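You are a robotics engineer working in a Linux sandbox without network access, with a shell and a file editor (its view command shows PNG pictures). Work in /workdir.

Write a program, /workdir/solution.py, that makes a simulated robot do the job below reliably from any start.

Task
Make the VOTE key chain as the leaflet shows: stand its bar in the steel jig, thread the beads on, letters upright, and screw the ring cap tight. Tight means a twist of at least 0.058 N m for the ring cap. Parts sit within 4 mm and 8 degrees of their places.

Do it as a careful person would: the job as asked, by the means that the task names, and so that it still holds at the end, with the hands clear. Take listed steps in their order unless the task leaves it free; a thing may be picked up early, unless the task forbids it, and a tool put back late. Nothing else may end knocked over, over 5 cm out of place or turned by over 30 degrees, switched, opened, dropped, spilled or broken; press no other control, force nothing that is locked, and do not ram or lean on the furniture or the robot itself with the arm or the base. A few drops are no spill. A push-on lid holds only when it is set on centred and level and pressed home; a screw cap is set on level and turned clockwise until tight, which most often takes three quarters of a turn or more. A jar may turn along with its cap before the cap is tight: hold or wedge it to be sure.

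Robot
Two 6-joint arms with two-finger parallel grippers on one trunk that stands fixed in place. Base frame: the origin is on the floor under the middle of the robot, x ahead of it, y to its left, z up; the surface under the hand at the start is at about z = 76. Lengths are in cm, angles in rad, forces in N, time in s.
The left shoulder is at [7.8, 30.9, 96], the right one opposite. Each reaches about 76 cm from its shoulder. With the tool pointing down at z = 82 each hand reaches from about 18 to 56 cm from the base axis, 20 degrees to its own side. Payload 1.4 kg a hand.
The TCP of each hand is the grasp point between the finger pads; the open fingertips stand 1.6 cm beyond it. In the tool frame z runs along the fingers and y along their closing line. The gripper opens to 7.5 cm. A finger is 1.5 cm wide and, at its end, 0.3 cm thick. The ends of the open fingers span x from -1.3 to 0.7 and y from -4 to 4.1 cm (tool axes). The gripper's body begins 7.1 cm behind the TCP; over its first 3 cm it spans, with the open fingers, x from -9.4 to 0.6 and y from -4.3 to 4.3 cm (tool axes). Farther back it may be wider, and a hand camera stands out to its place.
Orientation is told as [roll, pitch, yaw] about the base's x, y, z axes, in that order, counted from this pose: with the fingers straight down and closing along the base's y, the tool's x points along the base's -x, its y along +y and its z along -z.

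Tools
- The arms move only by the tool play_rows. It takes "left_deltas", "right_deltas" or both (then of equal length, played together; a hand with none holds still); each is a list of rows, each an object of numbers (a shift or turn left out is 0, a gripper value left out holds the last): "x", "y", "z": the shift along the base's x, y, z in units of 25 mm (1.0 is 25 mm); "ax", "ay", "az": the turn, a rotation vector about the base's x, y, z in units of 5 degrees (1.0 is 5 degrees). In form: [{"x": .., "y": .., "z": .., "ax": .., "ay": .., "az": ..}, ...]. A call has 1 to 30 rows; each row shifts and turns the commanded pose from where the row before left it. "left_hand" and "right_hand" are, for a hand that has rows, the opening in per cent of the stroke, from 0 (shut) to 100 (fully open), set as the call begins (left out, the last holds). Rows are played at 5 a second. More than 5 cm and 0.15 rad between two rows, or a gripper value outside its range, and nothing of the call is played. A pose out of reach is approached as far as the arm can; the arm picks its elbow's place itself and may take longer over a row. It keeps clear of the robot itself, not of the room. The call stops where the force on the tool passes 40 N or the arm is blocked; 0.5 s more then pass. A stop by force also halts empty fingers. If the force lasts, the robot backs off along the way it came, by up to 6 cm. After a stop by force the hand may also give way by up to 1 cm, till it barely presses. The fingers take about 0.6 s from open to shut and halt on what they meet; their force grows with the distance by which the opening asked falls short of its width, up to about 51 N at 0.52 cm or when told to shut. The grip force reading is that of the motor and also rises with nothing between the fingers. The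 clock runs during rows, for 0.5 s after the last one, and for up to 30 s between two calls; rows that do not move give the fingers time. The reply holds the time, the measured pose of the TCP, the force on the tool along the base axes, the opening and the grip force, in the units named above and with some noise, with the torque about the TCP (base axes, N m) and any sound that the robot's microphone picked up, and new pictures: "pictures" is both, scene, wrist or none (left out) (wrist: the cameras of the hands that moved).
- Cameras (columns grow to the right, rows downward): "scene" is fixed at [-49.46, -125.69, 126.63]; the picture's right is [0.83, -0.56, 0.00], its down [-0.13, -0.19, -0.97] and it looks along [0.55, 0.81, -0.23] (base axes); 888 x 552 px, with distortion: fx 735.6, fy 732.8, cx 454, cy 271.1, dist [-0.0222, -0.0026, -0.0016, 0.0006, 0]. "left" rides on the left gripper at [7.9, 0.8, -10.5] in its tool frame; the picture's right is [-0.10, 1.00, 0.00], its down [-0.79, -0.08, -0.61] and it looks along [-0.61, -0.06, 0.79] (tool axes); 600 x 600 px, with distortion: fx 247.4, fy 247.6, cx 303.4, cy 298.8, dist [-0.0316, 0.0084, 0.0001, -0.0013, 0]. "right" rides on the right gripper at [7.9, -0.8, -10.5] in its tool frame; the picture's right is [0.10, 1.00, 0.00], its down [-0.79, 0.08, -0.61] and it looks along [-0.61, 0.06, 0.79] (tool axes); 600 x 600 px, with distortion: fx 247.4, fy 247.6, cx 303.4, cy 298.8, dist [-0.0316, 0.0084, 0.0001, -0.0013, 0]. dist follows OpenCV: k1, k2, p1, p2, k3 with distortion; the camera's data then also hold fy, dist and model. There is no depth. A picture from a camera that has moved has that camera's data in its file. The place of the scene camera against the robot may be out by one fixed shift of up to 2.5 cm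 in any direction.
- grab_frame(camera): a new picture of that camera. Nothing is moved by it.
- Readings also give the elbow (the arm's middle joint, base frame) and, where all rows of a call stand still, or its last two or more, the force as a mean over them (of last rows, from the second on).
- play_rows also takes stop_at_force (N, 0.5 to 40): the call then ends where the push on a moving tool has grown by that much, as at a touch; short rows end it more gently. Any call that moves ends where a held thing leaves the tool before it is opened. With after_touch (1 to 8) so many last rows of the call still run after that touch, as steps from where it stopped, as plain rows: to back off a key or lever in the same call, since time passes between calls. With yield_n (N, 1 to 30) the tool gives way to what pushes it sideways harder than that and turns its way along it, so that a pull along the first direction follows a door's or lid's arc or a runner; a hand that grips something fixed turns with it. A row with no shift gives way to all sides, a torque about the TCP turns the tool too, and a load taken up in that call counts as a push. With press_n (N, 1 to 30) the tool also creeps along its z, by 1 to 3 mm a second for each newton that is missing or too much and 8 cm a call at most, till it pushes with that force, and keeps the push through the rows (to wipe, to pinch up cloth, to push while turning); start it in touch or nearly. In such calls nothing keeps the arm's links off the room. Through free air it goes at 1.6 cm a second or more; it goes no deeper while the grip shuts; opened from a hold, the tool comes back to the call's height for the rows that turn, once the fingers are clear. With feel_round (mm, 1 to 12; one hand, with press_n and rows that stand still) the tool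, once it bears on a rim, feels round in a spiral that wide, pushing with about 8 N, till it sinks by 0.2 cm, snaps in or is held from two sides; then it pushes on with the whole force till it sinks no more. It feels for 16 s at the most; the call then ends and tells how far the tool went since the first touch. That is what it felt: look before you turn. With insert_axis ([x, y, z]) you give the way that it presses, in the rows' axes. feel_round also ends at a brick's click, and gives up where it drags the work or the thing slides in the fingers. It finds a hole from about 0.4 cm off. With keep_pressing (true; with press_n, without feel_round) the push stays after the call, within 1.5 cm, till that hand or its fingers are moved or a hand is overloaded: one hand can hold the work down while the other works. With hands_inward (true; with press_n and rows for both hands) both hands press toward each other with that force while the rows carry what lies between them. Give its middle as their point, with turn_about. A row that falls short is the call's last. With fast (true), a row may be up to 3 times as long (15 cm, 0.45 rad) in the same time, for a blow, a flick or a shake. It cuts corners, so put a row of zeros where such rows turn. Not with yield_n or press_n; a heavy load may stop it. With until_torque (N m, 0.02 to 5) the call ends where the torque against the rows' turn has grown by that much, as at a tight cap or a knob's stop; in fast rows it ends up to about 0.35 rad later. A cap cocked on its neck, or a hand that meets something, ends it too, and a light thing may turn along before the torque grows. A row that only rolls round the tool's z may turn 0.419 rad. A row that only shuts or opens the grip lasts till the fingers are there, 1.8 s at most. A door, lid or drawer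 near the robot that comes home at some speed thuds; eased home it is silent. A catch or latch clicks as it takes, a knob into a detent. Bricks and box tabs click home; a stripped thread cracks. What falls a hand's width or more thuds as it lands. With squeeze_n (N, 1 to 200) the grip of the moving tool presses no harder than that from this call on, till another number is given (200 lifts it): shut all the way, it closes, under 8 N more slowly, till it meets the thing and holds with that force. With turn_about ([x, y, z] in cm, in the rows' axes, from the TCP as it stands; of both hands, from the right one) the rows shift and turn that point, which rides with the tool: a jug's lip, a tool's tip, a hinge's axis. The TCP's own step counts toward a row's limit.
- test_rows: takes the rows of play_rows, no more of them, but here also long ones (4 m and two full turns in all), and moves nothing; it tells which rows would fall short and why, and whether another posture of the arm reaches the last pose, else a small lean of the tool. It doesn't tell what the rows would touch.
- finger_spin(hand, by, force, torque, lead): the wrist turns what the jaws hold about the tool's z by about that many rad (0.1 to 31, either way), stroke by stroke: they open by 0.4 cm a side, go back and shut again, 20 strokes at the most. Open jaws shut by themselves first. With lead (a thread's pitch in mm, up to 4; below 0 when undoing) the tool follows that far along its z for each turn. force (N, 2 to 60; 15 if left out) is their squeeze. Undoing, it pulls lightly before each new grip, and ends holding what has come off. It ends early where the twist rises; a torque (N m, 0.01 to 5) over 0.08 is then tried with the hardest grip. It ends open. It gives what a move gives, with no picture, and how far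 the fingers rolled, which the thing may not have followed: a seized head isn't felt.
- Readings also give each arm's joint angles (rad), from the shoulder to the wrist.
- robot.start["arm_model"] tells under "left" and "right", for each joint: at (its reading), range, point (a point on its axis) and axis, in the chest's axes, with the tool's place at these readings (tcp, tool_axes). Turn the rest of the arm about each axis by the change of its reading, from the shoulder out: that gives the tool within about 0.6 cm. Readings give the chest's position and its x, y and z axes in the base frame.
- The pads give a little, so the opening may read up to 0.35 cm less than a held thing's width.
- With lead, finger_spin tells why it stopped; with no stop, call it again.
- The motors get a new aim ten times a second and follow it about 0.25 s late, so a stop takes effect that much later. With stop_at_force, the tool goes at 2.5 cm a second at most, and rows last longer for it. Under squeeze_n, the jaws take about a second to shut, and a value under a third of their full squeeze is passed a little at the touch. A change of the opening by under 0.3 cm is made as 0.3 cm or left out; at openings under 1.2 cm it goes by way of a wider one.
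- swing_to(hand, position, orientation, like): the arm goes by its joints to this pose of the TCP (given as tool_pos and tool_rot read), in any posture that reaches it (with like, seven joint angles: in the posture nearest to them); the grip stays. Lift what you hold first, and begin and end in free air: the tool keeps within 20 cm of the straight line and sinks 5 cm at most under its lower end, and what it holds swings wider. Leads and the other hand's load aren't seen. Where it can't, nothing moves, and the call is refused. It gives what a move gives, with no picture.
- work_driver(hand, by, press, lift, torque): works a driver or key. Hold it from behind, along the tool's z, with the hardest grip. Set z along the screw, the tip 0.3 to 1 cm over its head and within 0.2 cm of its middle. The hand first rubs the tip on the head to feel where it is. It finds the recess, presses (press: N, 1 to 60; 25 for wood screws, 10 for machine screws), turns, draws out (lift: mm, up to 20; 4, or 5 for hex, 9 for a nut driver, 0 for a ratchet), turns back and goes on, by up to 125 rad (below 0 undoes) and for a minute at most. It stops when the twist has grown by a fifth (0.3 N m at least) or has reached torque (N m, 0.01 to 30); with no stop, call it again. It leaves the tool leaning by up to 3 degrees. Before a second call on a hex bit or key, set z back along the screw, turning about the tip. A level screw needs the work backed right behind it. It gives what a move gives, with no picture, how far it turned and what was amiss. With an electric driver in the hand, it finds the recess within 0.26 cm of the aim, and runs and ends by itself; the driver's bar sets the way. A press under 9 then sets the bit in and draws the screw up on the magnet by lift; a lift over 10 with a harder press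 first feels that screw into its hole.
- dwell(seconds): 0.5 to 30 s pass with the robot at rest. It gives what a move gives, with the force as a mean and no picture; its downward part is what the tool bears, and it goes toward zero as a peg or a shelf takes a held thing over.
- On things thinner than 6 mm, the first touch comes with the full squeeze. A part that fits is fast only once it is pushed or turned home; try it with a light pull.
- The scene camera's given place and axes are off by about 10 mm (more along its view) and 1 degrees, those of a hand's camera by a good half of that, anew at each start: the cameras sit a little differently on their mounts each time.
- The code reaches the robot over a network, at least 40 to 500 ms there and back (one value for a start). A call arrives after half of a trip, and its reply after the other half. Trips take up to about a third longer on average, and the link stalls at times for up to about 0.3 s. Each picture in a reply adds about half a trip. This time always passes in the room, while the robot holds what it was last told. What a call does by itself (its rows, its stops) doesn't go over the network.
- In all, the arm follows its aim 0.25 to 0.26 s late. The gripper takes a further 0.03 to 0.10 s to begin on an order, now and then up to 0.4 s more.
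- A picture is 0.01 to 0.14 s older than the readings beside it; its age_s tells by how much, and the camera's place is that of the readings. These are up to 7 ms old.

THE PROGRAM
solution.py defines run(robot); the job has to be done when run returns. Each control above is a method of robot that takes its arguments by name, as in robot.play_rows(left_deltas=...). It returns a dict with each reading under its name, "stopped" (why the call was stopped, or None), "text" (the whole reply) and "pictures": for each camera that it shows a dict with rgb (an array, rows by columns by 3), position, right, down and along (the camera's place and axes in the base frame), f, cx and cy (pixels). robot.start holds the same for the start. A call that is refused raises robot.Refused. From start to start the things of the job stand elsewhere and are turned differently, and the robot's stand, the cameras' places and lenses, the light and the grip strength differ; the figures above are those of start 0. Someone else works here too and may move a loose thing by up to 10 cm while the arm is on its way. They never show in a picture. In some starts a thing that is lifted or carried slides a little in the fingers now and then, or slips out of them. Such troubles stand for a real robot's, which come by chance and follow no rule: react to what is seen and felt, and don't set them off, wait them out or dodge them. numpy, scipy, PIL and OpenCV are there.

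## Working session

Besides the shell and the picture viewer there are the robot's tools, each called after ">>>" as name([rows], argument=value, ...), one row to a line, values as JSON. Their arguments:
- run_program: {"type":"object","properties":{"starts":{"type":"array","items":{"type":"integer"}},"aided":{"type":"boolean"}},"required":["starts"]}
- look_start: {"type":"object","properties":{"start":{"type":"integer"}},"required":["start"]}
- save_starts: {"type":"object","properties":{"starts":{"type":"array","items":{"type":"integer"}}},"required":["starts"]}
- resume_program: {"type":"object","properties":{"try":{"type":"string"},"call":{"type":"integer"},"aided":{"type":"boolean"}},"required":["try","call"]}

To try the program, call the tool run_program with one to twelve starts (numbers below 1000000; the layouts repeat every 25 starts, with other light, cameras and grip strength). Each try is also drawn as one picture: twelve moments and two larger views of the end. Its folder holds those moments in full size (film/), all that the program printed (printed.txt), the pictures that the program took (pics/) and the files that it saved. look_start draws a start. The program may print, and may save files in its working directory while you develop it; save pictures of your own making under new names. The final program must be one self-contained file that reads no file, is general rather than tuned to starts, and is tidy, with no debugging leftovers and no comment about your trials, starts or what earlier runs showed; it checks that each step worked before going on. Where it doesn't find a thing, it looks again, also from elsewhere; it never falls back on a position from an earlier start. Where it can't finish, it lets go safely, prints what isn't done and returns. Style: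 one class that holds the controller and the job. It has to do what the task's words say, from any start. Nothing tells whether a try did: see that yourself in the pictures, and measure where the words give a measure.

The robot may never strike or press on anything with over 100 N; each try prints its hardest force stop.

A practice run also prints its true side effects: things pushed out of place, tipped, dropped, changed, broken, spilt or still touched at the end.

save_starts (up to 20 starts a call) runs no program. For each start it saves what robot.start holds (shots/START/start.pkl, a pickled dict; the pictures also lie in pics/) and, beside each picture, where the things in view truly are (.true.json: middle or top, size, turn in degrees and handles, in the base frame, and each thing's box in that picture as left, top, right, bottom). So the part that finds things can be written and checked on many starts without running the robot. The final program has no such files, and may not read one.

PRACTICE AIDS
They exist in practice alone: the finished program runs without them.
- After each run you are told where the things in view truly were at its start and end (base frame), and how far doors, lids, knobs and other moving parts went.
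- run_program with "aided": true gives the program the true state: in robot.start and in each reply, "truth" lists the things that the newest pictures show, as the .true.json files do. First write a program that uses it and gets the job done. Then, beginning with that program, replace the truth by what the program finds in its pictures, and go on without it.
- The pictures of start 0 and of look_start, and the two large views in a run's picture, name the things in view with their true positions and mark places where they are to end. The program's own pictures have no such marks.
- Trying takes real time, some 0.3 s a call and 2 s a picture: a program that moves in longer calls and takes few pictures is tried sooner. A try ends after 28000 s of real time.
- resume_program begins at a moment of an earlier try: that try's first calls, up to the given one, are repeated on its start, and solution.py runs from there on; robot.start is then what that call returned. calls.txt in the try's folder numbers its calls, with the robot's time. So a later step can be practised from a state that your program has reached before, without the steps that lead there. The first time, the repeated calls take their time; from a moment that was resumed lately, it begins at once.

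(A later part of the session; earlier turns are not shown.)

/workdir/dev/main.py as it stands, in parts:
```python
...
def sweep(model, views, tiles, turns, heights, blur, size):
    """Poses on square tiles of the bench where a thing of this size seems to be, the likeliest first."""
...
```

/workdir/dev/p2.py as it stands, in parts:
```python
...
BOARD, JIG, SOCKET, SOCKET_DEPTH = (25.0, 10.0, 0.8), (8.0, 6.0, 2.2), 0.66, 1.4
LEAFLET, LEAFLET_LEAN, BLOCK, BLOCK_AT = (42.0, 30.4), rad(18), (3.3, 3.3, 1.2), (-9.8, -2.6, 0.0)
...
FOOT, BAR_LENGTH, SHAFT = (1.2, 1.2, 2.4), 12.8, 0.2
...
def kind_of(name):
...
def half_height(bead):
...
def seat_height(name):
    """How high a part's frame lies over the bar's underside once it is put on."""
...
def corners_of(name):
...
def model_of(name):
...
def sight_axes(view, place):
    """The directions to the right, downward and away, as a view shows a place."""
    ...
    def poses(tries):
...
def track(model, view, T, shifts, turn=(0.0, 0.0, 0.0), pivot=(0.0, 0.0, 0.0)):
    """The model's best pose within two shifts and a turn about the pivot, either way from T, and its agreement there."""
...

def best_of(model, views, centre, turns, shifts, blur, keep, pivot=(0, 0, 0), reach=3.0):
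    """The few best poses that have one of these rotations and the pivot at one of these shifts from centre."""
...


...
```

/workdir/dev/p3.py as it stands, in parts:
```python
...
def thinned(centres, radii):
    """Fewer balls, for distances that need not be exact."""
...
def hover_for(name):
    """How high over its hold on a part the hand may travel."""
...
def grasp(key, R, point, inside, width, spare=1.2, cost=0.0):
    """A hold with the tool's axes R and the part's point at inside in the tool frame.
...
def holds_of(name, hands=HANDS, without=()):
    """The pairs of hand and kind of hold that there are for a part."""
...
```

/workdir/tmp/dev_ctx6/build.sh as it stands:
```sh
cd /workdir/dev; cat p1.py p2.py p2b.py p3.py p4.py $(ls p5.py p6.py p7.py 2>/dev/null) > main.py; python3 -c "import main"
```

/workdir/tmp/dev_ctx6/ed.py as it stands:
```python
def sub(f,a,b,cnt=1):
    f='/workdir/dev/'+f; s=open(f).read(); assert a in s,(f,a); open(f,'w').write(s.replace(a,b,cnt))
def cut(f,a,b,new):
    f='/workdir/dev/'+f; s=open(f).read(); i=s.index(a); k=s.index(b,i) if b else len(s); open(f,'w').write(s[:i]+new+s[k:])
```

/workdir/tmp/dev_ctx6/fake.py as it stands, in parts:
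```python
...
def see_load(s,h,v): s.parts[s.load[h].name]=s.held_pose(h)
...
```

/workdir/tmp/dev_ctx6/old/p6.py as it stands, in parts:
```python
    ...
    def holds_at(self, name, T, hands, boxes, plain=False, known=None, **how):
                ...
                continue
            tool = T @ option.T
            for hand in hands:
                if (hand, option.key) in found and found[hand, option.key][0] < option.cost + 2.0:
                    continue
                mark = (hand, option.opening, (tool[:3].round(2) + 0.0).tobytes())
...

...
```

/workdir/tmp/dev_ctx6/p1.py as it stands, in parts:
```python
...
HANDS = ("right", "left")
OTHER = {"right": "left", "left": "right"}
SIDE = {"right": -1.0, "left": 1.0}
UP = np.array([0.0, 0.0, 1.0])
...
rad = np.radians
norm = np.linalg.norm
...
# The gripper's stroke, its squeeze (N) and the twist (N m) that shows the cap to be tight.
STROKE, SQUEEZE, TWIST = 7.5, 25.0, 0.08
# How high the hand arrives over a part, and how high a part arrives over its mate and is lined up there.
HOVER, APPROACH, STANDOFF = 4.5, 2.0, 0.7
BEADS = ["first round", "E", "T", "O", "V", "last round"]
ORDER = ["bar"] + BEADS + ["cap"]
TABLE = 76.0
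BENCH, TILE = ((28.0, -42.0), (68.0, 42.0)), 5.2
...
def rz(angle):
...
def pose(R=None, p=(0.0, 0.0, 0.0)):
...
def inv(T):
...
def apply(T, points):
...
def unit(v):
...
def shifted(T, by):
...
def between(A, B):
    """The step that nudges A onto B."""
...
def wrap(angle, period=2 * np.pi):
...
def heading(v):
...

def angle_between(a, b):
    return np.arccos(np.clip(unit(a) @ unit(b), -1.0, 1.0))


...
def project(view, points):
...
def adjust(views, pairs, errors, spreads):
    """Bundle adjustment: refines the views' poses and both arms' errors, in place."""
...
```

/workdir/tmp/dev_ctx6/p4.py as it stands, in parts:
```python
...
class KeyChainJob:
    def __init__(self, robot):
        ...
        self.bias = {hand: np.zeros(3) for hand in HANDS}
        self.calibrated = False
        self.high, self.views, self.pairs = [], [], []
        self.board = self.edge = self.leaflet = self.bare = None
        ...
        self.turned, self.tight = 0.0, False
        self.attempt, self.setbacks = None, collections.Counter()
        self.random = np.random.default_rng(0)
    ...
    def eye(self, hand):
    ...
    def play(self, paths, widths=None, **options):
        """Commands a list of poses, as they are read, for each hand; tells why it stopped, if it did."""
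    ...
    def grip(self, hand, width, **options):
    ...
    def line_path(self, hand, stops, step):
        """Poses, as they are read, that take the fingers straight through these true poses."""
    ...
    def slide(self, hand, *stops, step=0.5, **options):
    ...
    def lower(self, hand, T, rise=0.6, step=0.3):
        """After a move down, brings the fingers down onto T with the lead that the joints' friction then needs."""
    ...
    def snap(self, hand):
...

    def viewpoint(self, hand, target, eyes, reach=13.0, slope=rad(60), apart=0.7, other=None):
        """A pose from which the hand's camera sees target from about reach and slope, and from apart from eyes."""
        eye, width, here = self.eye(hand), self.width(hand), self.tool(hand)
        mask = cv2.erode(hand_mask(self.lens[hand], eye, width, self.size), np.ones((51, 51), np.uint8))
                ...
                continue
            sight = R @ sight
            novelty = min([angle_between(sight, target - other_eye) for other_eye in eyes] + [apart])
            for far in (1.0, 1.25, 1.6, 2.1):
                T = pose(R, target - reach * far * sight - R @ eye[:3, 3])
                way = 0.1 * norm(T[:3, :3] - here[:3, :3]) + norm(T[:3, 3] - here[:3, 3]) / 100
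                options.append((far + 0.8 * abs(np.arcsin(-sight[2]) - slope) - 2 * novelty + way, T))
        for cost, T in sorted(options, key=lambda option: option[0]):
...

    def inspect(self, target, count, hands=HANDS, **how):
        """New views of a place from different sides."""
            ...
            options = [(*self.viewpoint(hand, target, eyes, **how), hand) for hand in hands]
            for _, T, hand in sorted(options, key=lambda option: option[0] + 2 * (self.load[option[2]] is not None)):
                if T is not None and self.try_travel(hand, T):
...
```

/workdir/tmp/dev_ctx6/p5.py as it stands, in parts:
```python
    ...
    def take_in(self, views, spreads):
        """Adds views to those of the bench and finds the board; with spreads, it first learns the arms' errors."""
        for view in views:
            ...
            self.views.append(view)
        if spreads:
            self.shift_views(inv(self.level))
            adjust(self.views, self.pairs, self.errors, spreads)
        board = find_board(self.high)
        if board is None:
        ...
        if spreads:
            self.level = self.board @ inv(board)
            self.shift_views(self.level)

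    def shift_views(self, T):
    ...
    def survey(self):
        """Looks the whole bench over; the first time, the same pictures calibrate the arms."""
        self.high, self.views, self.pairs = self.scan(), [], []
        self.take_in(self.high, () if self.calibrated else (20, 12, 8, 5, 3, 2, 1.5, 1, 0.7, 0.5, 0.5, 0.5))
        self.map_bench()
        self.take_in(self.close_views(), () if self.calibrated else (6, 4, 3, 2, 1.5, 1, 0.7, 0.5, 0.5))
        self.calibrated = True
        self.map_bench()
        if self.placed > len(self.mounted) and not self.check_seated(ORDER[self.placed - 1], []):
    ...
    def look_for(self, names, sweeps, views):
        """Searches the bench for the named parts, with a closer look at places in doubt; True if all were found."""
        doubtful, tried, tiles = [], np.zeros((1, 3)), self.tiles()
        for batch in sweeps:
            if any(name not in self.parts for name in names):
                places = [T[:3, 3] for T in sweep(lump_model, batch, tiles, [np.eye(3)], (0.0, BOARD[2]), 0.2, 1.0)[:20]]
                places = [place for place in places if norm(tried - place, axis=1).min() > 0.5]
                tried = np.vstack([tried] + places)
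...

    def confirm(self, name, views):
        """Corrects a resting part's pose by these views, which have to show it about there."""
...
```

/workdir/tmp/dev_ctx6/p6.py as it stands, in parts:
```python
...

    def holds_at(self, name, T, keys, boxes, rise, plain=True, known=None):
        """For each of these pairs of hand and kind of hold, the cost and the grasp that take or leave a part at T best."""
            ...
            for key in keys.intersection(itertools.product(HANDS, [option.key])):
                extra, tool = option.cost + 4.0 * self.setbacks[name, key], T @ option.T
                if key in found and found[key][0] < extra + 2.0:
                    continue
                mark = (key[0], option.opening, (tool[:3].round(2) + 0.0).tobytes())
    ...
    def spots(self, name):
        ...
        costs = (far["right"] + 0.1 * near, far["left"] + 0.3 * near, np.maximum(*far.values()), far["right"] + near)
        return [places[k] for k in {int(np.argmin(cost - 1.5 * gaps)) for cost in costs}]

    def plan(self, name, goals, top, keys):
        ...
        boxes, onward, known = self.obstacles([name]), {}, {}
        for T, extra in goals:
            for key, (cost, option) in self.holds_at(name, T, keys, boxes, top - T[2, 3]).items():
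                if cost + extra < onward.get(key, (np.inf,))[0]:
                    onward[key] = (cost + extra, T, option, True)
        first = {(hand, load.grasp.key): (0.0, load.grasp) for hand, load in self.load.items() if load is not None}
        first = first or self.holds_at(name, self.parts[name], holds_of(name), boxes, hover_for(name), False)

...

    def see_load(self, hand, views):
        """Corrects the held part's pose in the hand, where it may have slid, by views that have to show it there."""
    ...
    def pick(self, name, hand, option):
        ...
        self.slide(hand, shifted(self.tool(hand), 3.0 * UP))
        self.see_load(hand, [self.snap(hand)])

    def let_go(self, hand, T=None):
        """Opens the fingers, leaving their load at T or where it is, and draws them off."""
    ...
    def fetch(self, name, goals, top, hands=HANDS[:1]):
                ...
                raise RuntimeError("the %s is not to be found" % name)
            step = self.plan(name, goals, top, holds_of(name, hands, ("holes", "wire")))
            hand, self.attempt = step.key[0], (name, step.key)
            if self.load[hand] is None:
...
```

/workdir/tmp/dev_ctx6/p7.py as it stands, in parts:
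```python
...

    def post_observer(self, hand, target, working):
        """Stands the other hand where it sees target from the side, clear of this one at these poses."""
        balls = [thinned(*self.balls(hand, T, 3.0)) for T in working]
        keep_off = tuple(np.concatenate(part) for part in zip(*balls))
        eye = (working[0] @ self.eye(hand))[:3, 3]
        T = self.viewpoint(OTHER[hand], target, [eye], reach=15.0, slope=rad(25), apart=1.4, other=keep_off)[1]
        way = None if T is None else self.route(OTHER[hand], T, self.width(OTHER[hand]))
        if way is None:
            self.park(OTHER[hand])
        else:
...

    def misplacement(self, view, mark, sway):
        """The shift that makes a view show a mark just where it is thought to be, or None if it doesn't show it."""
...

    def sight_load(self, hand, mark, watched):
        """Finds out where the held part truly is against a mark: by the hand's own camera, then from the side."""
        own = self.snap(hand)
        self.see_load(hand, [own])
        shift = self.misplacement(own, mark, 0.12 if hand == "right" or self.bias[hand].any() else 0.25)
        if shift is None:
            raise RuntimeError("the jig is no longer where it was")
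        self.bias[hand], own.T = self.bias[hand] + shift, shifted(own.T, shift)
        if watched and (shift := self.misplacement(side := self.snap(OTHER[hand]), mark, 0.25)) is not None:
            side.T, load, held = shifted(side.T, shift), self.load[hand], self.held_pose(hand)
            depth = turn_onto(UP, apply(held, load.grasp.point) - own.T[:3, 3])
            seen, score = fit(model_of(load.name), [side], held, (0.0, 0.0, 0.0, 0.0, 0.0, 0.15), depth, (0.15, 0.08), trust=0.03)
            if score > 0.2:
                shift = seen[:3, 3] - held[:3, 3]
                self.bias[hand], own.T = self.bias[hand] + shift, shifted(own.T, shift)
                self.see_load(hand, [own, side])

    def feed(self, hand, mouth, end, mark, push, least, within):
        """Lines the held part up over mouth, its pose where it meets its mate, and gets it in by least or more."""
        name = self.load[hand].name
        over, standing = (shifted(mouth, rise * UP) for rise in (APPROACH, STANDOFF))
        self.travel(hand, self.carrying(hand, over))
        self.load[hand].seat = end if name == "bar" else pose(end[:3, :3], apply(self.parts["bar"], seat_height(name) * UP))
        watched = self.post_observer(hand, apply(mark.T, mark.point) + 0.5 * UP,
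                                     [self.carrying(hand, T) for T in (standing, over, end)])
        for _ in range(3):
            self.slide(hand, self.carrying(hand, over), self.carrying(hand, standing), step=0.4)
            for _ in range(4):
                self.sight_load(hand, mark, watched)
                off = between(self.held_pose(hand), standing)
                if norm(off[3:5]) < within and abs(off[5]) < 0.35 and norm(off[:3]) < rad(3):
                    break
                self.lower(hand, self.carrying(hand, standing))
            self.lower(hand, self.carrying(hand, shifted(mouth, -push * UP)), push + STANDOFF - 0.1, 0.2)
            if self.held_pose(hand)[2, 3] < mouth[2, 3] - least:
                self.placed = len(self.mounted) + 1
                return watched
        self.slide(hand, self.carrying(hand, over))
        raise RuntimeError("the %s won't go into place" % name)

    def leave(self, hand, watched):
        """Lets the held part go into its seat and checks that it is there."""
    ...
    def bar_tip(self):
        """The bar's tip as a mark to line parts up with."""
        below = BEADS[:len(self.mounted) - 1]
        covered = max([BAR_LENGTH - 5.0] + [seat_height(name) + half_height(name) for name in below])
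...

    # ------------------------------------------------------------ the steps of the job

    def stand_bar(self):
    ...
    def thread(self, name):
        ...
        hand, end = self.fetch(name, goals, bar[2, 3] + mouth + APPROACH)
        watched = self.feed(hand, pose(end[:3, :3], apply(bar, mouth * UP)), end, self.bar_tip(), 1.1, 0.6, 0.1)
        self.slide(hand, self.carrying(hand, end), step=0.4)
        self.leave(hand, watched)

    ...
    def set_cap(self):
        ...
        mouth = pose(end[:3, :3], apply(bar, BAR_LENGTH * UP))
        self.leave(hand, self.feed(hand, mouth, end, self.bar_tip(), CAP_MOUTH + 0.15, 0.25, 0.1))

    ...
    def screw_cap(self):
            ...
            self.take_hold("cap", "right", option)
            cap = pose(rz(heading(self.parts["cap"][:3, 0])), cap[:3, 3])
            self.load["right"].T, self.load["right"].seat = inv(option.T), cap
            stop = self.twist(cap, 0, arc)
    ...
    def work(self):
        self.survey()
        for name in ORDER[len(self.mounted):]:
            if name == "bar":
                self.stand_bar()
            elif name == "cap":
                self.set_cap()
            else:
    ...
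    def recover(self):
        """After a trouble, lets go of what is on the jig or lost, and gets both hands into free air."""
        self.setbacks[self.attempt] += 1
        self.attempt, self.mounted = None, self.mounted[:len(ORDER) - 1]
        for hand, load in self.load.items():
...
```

View /workdir/tmp/a.jpg

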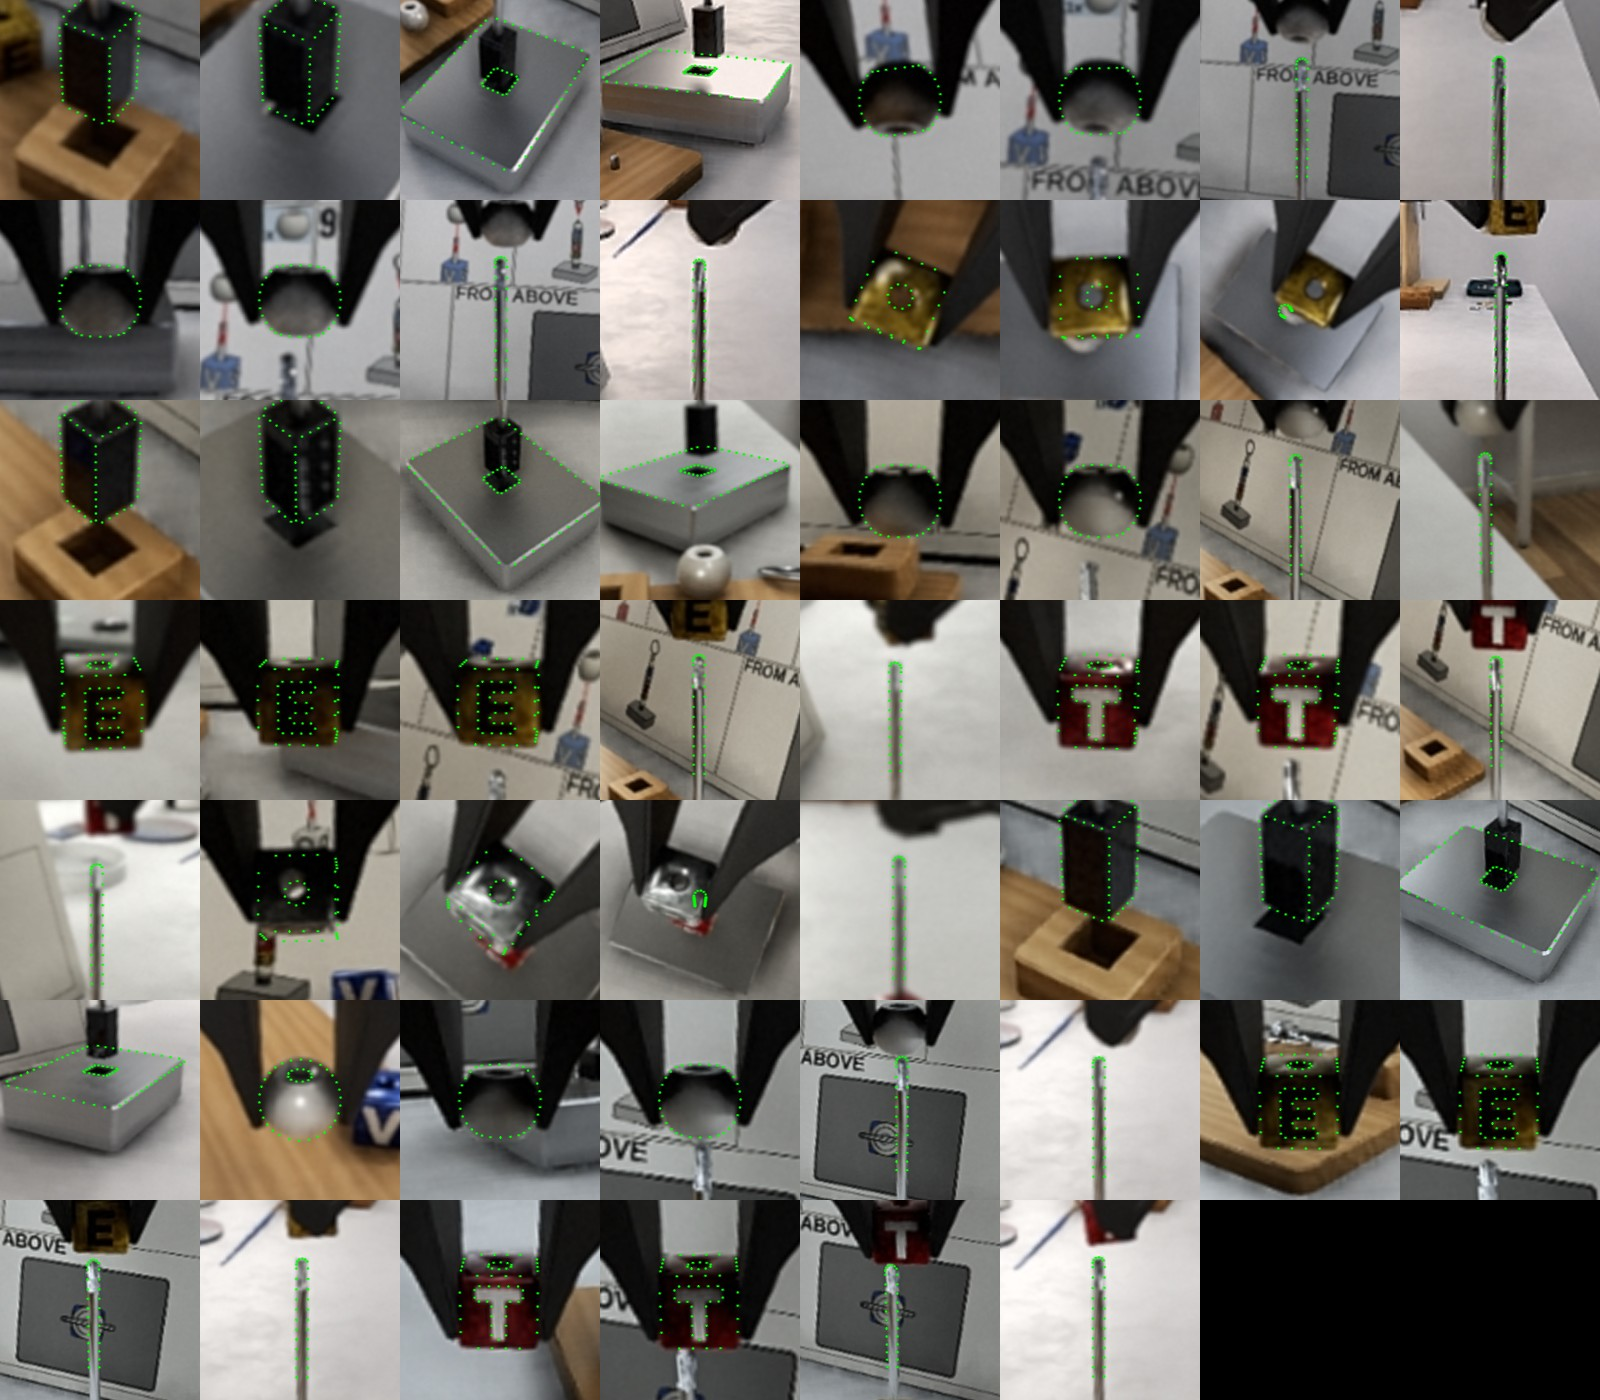

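```bash
cd /workdir; cat > /tmp/e2.py <<'EOF'
from ed import *
sub('p1.py','''HOVER, APPROACH, STANDOFF = 4.5, 2.0, 0.7
''','''HOVER, APPROACH = 4.5, 2.0
''')
sub('p1.py','# How high the hand arrives over a part, and how high a part arrives over its mate and is lined up there.','# How high the hand arrives over a part, and a part over its mate.')
sub('p1.py','STROKE, SQUEEZE, TWIST = 7.5, 25.0, 0.08','STROKE, SQUEEZE, TWIST = 7.5, 35.0, 0.08')
# ---- p4
sub('p4.py','''        self.calibrated = False
''','')
cut('p4.py','    def viewpoint(self','        eye, width, here','''    def viewpoint(self, hand, target, reach, dislike, other=None):
        """The cost and the pose from which a hand's camera best sees target, given a dislike of each line of sight."""
''')
sub('p4.py','''            sight = R @ sight
            novelty = min([angle_between(sight, target - other_eye) for other_eye in eyes] + [apart])
''','''            sight = R @ sight
''')
sub('p4.py',"options.append((far + 0.8 * abs(np.arcsin(-sight[2]) - slope) - 2 * novelty + way, T))","options.append((far + dislike(sight) + way, T))")
cut('p4.py','    def inspect(self','            for _, T, hand in sorted','''    def inspect(self, target, count, hands=HANDS, reach=13.0, slope=rad(60), apart=0.7):
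        """New views of a place from different sides."""
        def dislike(sight):
            novelty = min([angle_between(sight, target - view.T[:3, 3]) for view in views] + [apart])
            return 0.8 * abs(dip(sight) - slope) - 2 * novelty

        views = []
        for _ in range(count):
            options = [(*self.viewpoint(hand, target, reach, dislike), hand) for hand in hands]
''')
sub('p1.py','''def angle_between(a, b):''','''def dip(v):
    return np.arcsin(-unit(v)[2])


def angle_between(a, b):''')
# ---- p5
sub('p5.py','''        """Adds views to those of the bench and finds the board; with spreads, it first learns the arms' errors."""''','''        """Adds views to those of the bench, learns the arms' errors from them all and finds the board."""''')
sub('p5.py','''        if spreads:
            self.shift_views(inv(self.level))
            adjust(self.views, self.pairs, self.errors, spreads)
''','''        self.shift_views(inv(self.level))
        adjust(self.views, self.pairs, self.errors, spreads)
''')
sub('p5.py','''        if spreads:
            self.level = self.board @ inv(board)
            self.shift_views(self.level)
''','''        self.level = self.board @ inv(board)
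        self.shift_views(self.level)
''')
sub('p5.py','''        """Looks the whole bench over; the first time, the same pictures calibrate the arms."""''','''        """Looks the whole bench over; the same pictures calibrate the arms."""''')
sub('p5.py',"() if self.calibrated else (20,","(20,")
sub('p5.py',"() if self.calibrated else (6,","(6,")
sub('p5.py','''        self.calibrated = True
''','')
sub('p5.py','''        doubtful, tried, tiles = [], np.zeros((1, 3)), self.tiles()
''','''        doubtful, tried = [], np.zeros((1, 3))
        areas = [(self.tiles(), (0.0, BOARD[2]), 20), (self.tiles(self.parts["jig"][:3, 3], 1.3 * TILE), (JIG[2],), 3)]
''')
sub('p5.py','''                places = [T[:3, 3] for T in sweep(lump_model, batch, tiles, [np.eye(3)], (0.0, BOARD[2]), 0.2, 1.0)[:20]]
''','''                places = [T[:3, 3] for tiles, heights, count in areas
                          for T in sweep(lump_model, batch, tiles, [np.eye(3)], heights, 0.2, 1.0)[:count]]
''')
cut('p5.py','    def confirm(self',None,'''    def confirm(self, name, hand):
        """Sets a hand's pose right against a resting part, which its camera has to show about where it was."""
        model = functools.partial(bar_model, BLOCK[2]) if name == "bar" else model_of(name)
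        shift = misplacement(self.snap(hand), Record(model=model, T=self.parts[name], point=np.zeros(3)), 0.5)
        if shift is None:
            raise RuntimeError("the %s is no longer where it was" % name)
        self.bias[hand] = self.bias[hand] + shift
''')
sub('p2.py','''def best_of(model,''','''def misplacement(view, mark, within):
    """The shift that makes a view show a mark just where it is thought to be, or None if it doesn't show it."""
    found, score = track(mark.model, view, mark.T, within * sight_axes(view, apply(mark.T, mark.point))[:2])
    return mark.T[:3, 3] - found[:3, 3] if score > 0.3 else None


def masked(view, points):
    """The view without what lies within the outline of these points."""
    clear = cv2.fillConvexPoly(view.clear.copy(), cv2.convexHull(np.int32(np.round(project(view, points)))), 0)
    return Record(**dict(vars(view), clear=clear))


def best_of(model,''')
# ---- p6
sub('p6.py','''    def holds_at(self, name, T, keys, boxes, rise, plain=True, known=None):''','''    def outlook(self, hand, T):
        """How badly both cameras could watch a small part meet the bar's tip, with the hand that holds it at T."""
        sight = -T[:3, :3] @ self.eye(hand)[:3, 3]
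        away = abs(wrap(-SIDE[hand] * heading(sight) - rad(65)))
        return 4 * np.clip(away - rad(40), 0.0, 1.0) if dip(sight) < rad(44) else np.inf

    def holds_at(self, name, T, keys, boxes, rise, plain=True, known=None, watched=False):''')
sub('p6.py','''                extra, tool = option.cost + 4.0 * self.setbacks[name, key], T @ option.T
                if key in found and found[key][0] < extra + 2.0:
''','''                tool = T @ option.T
                extra = option.cost + 4.0 * self.setbacks[name, key] + (self.outlook(key[0], tool) if watched else 0.0)
                if found.get(key, (1e3,))[0] < extra + 2.0:
''')
sub('p6.py','''        return [places[k] for k in {int(np.argmin(cost - 1.5 * gaps)) for cost in costs}]
''','''        return [places[k] for k in {int(np.argmin(cost - 1.5 * gaps + 4 * self.whim(name, len(gaps)))) for cost in costs}]

    def whim(self, name, count=None):
        """A random cost that makes the choices differ after troubles with a part."""
        return self.random.uniform(0.0, 1.5 * min(self.setbacks[name], 3), count)
''')
sub('p6.py','''        for T, extra in goals:
            for key, (cost, option) in self.holds_at(name, T, keys, boxes, top - T[2, 3]).items():
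                if cost + extra < onward.get(key, (np.inf,))[0]:
                    onward[key] = (cost + extra, T, option, True)
''','''        for T, extra in goals:
            holds = self.holds_at(name, T, keys, boxes, top - T[2, 3], watched=top > TABLE + BAR_LENGTH)
            for key, (cost, option) in holds.items():
                if (cost := cost + extra + self.whim(name)) < onward.get(key, (np.inf,))[0]:
                    onward[key] = (cost, T, option, True)
''')
cut('p6.py','    def see_load(self','    def let_go(self','''    def see_load(self, hand):
        """Corrects the held part's place in the hand, where it may have slid, by a new view; gives that view."""
        load, held, view = self.load[hand], self.held_pose(hand), self.snap(hand)
        right, down, _ = sight_axes(view, apply(held, load.grasp.point))
        T, score = track(model_of(load.name), view, held, np.array([0.25 * right, 0.8 * down]))
        if not self.holds(hand) or score < 0.2:
            raise RuntimeError("the %s isn't in the fingers as it should be" % load.name)
        load.T, self.parts[load.name] = inv(self.tool(hand)) @ T, T
        return view

    def take_hold(self, name, hand, option):
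        """Comes down onto a part under the eye of the hand's camera and shuts the fingers on it."""
        goal = self.parts[name] @ option.T
        self.slide(hand, shifted(goal, 2.0 * UP), step=0.7)
        self.confirm(name, hand)
        self.lower(hand, goal, 1.6, 0.4)
        self.confirm(name, hand)
        if norm(between(self.tool(hand), goal)[3:]) > 0.15:
            self.lower(hand, goal)
        self.grip(hand, 0.0, squeeze_n=SQUEEZE)
        T = pose(option.T[:3, :3].T, (inv(self.tool(hand)) @ self.parts[name])[:3, 3])
        self.load[hand] = Record(name=name, grasp=option, seat=None, T=shifted(T, [0.0, -apply(T, option.point)[1], 0.0]))
        if not self.holds(hand):
            self.let_go(hand)
            raise RuntimeError("the fingers missed the %s" % name)

    def pick(self, name, hand, option):
        self.travel(hand, shifted(self.parts[name] @ option.T, hover_for(name) * UP), option.opening)
        self.confirm(name, hand)
        self.slide(hand, shifted(self.parts[name] @ option.T, (hover_for(name) - 0.5) * UP))
        self.take_hold(name, hand, option)
        self.slide(hand, shifted(self.tool(hand), 3.0 * UP))
        self.see_load(hand)

''')
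sub('p6.py',"        self.see_load(hand, [self.snap(hand)])\n        self.lower","        self.see_load(hand)\n        self.lower")
sub('p6.py','''            step = self.plan(name, goals, top, holds_of(name, hands, ("holes", "wire")))
            hand, self.attempt''','''            self.attempt = (name, None)
            step = self.plan(name, goals, top, holds_of(name, hands, ("holes", "wire")))
            hand, self.attempt''')
# ---- p7
cut('p7.py','    def post_observer','        way = None if T is None','''    def post_observer(self, hand, target, working):
        """Stands the other hand where it sees target slantwise from beyond this one's fingers, clear of these poses."""
        def dislike(sight):
            return 2.5 * abs(abs(wrap(heading(sight) - own)) - rad(128)) + 0.8 * abs(dip(sight) - rad(20))

        own = heading(target - (working[0] @ self.eye(hand))[:3, 3])
        balls = [thinned(*self.balls(hand, T, 3.0)) for T in working]
        T = self.viewpoint(OTHER[hand], target, 15.0, dislike, tuple(map(np.concatenate, zip(*balls))))[1]
''')
cut('p7.py','    def misplacement(self','    def leave(self','''    def sight_load(self, hand, mark, watched):
        """Finds out where the held part truly is against a mark: by the hand's own camera, then by the other."""
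        own, load = self.see_load(hand), self.load[hand]
        shift = misplacement(masked(own, apply(self.held_pose(hand), corners_of(load.name))), mark, 0.6)
        if shift is None:
            raise RuntimeError("the jig is no longer where it was")
        self.bias[hand] = self.bias[hand] + shift
        if not watched:
            return
        side, tool, held = self.snap(OTHER[hand]), self.tool(hand), self.held_pose(hand)
        if (shift := misplacement(masked(side, apply(held, corners_of(load.name))), mark, 0.9)) is not None:
            side.T = shifted(side.T, shift)
            _, down, away = sight_axes(own, apply(held, load.grasp.point))
            swing = {"bar": 0.15, "round": 0.0}.get(kind_of(load.name), 0.35) * tool[:3, 1]
            T, score = track(model_of(load.name), side, held, np.array([0.8 * away, 0.15 * down]), swing, load.grasp.point)
            if score > 0.3:
                load.T = inv(tool) @ T

    def feed(self, hand, mouth, end, mark, push, least, within):
        """Lines the held part up over mouth, its pose where it meets its mate, and gets it in by least or more."""
        name, over = self.load[hand].name, shifted(mouth, APPROACH * UP)
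        self.travel(hand, self.carrying(hand, over))
        self.load[hand].seat = end if name == "bar" else pose(end[:3, :3], apply(self.parts["bar"], seat_height(name) * UP))
        sight = apply(mark.T, mark.point) - (self.carrying(hand, mouth) @ self.eye(hand))[:3, 3]
        gap = np.clip(0.45 + 0.9 * np.tan(dip(sight)), 0.7, 0.7 if name == "bar" else 1.3)
        working = [self.carrying(hand, T) for T in (mouth, over, end)]
        watched = self.post_observer(hand, apply(mark.T, mark.point) + UP, working)
        # The hand's own camera can't tell near from far, so later tries aim a little short and a little beyond.
        for beyond in (0.0, 0.0, -2.2, 2.2):
            aside = beyond * within * unit(sight * [1, 1, 0])
            standing = shifted(mouth, aside + gap * UP)
            self.slide(hand, self.carrying(hand, over), self.carrying(hand, standing), step=0.4)
            for _ in range(4):
                self.sight_load(hand, mark, watched)
                off = between(self.held_pose(hand), standing)
                if norm(off[3:5]) < within and abs(off[5]) < 0.35 and norm(off[:3]) < rad(2):
                    break
                self.lower(hand, self.carrying(hand, standing))
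            self.lower(hand, self.carrying(hand, shifted(mouth, aside - push * UP)), push + gap - 0.1, 0.2)
            if self.held_pose(hand)[2, 3] < mouth[2, 3] - least:
                self.placed = len(self.mounted) + 1
                return watched
        self.slide(hand, self.carrying(hand, over))
        raise RuntimeError("the %s won't go into place" % name)

''')
cut('p7.py','        below = BEADS[:len','\n    # ------------------------------------------------------------ the steps','''        bar, near = self.parts["bar"], [name for name in self.mounted[1:] if seat_height(name) > BAR_LENGTH - 5.0]
        beads = [(model_of(name), inv(bar) @ self.parts[name]) for name in near]
        covered = max([BAR_LENGTH - 5.0] + [seat_height(name) + half_height(name) for name in near])
        return Record(model=functools.partial(stack_model, beads, covered), T=bar, point=BAR_LENGTH * UP)
''')
sub('p7.py','''1.1, 0.6, 0.1)
        self.slide(hand, self.carrying(hand, end), step=0.4)
''','''1.1, 0.6, 0.12)
        self.play({hand: self.line_path(hand, [self.carrying(hand, end)], 0.4)}, stop_at_force=20.0)
''')
sub('p7.py',"CAP_MOUTH + 0.15, 0.25, 0.1))","CAP_MOUTH + 0.15, 0.25, 0.09))")
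sub('p7.py','''            cap = pose(rz(heading(self.parts["cap"][:3, 0])), cap[:3, 3])
''','')
sub('p7.py','''        self.survey()
        for name in ORDER''','''        self.survey()
        for hand, load in self.load.items():
            if load is not None and self.setbacks[load.name] % 2 == 0:
                self.set_aside(hand)
                self.find_again(load.name)
        for name in ORDER''')
sub('p7.py','''        self.setbacks[self.attempt] += 1
        self.attempt, self.mounted = None, self.mounted''','''        self.setbacks.update([self.attempt, self.attempt[0]])
        self.attempt, self.mounted = (None, None), self.mounted''')
sub('p4.py',"self.attempt, self.setbacks = None, collections.Counter()","self.attempt, self.setbacks = (None, None), collections.Counter()")
EOF
./py /tmp/e2.py && bash dev/build.sh && cat dev/fake.py dev/fakeall.sh
```

```text
# kinematic dry run of the whole job (no pictures): fake.py LAYOUT.. [-v] [-m SEED moves the jig]
from offplan import *
import wrap as W, copy
V='-v' in sys.argv
class Fake:
    class Refused(Exception): pass
    def __init__(s,j): s.j=j; s.T={h:reading_pose(j.reply,h) for h in HANDS}; s.w={h:j.width(h) for h in HANDS}; s.calls=s.rows=0; s.minslack=9; s.turn=0; s.gap=9
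    def play_rows(s,**k):
        s.calls+=1; stopped=None; j=s.j
        n=max(len(k.get(h+'_deltas',[])) for h in HANDS); s.rows+=n
        for h in HANDS:
            for r in k.get(h+'_deltas',[]):
                st=np.array([r[a] for a in('ax','ay','az','x','y','z')])*np.repeat([rad(5),2.5],3)
                assert norm(st[:3])<=0.15 and norm(st[3:])<=5,('row',st)
                if 'until_torque' in k:
                    if s.turn>=rad(1400): stopped='torque'; break
                    s.turn-=st[2]
                s.T[h]=nudged(s.T[h],st); q=joints_for(s.T[h],h)
                sl=-1 if q is None else min((q-JOINT_LOW).min(),(JOINT_HIGH-q).min()); s.minslack=min(s.minslack,sl)
            if h+'_hand' in k:
                s.w[h]=k[h+'_hand']*STROKE/100
                if s.w[h]==0: s.w[h]=s.next_width-0.05
        r={'stopped':stopped}
        for h in HANDS:
            r[h+'_tool_pos']=s.T[h][:3,3]; r[h+'_tool_rot']=Rotation.from_matrix(s.T[h][:3,:3]@DOWN).as_euler('xyz'); r[h+'_width']=s.w[h]
        return r
J=KeyChainJob; OUT=[]
J.snap=lambda s,h:Record(T=s.tool(h)@s.eye(h),hand=h)
J.confirm=lambda s,n,v:None
J.sight_load=lambda s,h,m,w:None
def see_load(s,h,v): s.parts[s.load[h].name]=s.held_pose(h)
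J.see_load=see_load
def find_again(s,n):
    if len(s.inspect(s.parts[n][:3,3],3))<3: OUT.append('fewviews')
J.find_again=find_again
def check_seated(s,n,v): s.mounted.append(n); return True
J.check_seated=check_seated
_th=J.take_hold
def th(s,n,h,o):
    s.robot.next_width=o.width
    if o.key[0][:4]!='ring' or n not in s.mounted: OUT.append('%s:%s%s%s'%(n.replace(' round','R'),h[0],'' if not V else ' %s %s'%(o.key[0],pit(s.parts[n]@o.T)),'' if not o.cost else '(c%.1f)'%o.cost))
    else: OUT.append('|' if o.key[0]=='ring flat' else '/')
    return _th(s,n,h,o)
J.take_hold=th
_po=J.post_observer
def po(s,h,t,w):
    r=_po(s,h,t,w); l=s.load[h]
    d=(w[2]@l.T)[2,3]-l.seat[2,3]
    OUT.append('[p%.0f%s%s%s]'%(np.degrees(np.arctan2(-w[2][2,0],-w[2][2,2])),' drop%.1f'%d if d>0.3 else '','' if r else ' NOOBS',' '+pit(w[2]) if V else '')); return r
J.post_observer=po
_wd=J.withdraw
def wd(s,h,length=4.0):
    a=s.tool(h); _wd(s,h,length); b=s.tool(h)
    g=min(s.room(h,shifted(a,(b-a)[:3,3]*f),s.width(h),s.obstacles()) for f in np.linspace(0,1,17))
    if g<-0.02: OUT.append('WD%.2f'%g)
J.withdraw=wd
def dry(j):
    del OUT[:]; j.robot=f=Fake(j); j.command=dict(f.T); j.survey=lambda:None; t=time.time()
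    try: j.work(); j.stand_clear(); res='ok'
    except RuntimeError as e:
        res='FAIL %s'%e
        if V: res+=" @"+">".join(f.name for f in traceback.extract_tb(e.__traceback__) if f.name not in("g","dry"))
    return '%s %s calls%d rows%d slack%.2f %.0fs'%(res,' '.join(OUT).replace('| ','|').replace('/ ','/'),f.calls,f.rows,f.minslack,time.time()-t)
if __name__=='__main__':
    for a in sys.argv[1:]:
        if a[0]=='-': continue
        j=load(int(a))
        if a=='21': j.parts['O']=pose(p=[55.7,3.0,77.65])
        print(a,dry(j),flush=True)
cd /workdir/dev; (../py fake.py $(seq 0 2 24) "$@" > ../tmp/f0.txt 2>&1 & ../py fake.py $(seq 1 2 23) "$@" > ../tmp/f1.txt 2>&1; wait); sort -n ../tmp/f0.txt ../tmp/f1.txt
```

```bash
cd /workdir; wc -l dev/p*.py dev/wrap.py dev/fake.py; ls runs | tail -10
```

```text
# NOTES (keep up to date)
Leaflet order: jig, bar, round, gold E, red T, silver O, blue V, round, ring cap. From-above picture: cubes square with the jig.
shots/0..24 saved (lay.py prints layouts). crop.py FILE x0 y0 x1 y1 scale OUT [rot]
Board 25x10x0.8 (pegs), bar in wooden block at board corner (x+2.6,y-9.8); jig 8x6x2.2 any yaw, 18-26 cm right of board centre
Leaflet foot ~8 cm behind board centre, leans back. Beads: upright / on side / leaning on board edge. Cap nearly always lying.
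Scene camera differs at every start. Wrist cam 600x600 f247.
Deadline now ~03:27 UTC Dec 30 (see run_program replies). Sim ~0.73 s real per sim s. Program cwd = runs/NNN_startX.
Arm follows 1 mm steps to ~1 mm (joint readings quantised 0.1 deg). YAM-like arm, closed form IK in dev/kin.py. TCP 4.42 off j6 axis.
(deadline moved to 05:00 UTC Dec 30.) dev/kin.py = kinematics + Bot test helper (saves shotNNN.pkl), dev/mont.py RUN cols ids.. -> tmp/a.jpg
Reported wrist-cam poses are ~0.5-1 cm / 2-4 deg off. Truth 'box' is not usable for PnP. Wrist pics: gripper fills lower half (view rotated 180).
Leaflet leans back; beads/cap can be close to it -> pitch tool forward (fingers' straight side faces camera, tool +x).
   301 dev/p1.py
   373 dev/p2.py
   179 dev/p2b.py
   181 dev/p3.py
   272 dev/p4.py
   151 dev/p5.py
   176 dev/p6.py
   255 dev/p7.py
   135 dev/wrap.py
    69 dev/fake.py
  2092 total
013_start3
014_start7
015_start7
016_start7
017_start7
018_start7
019_start1
019_start13
019_start2
019_start5
```

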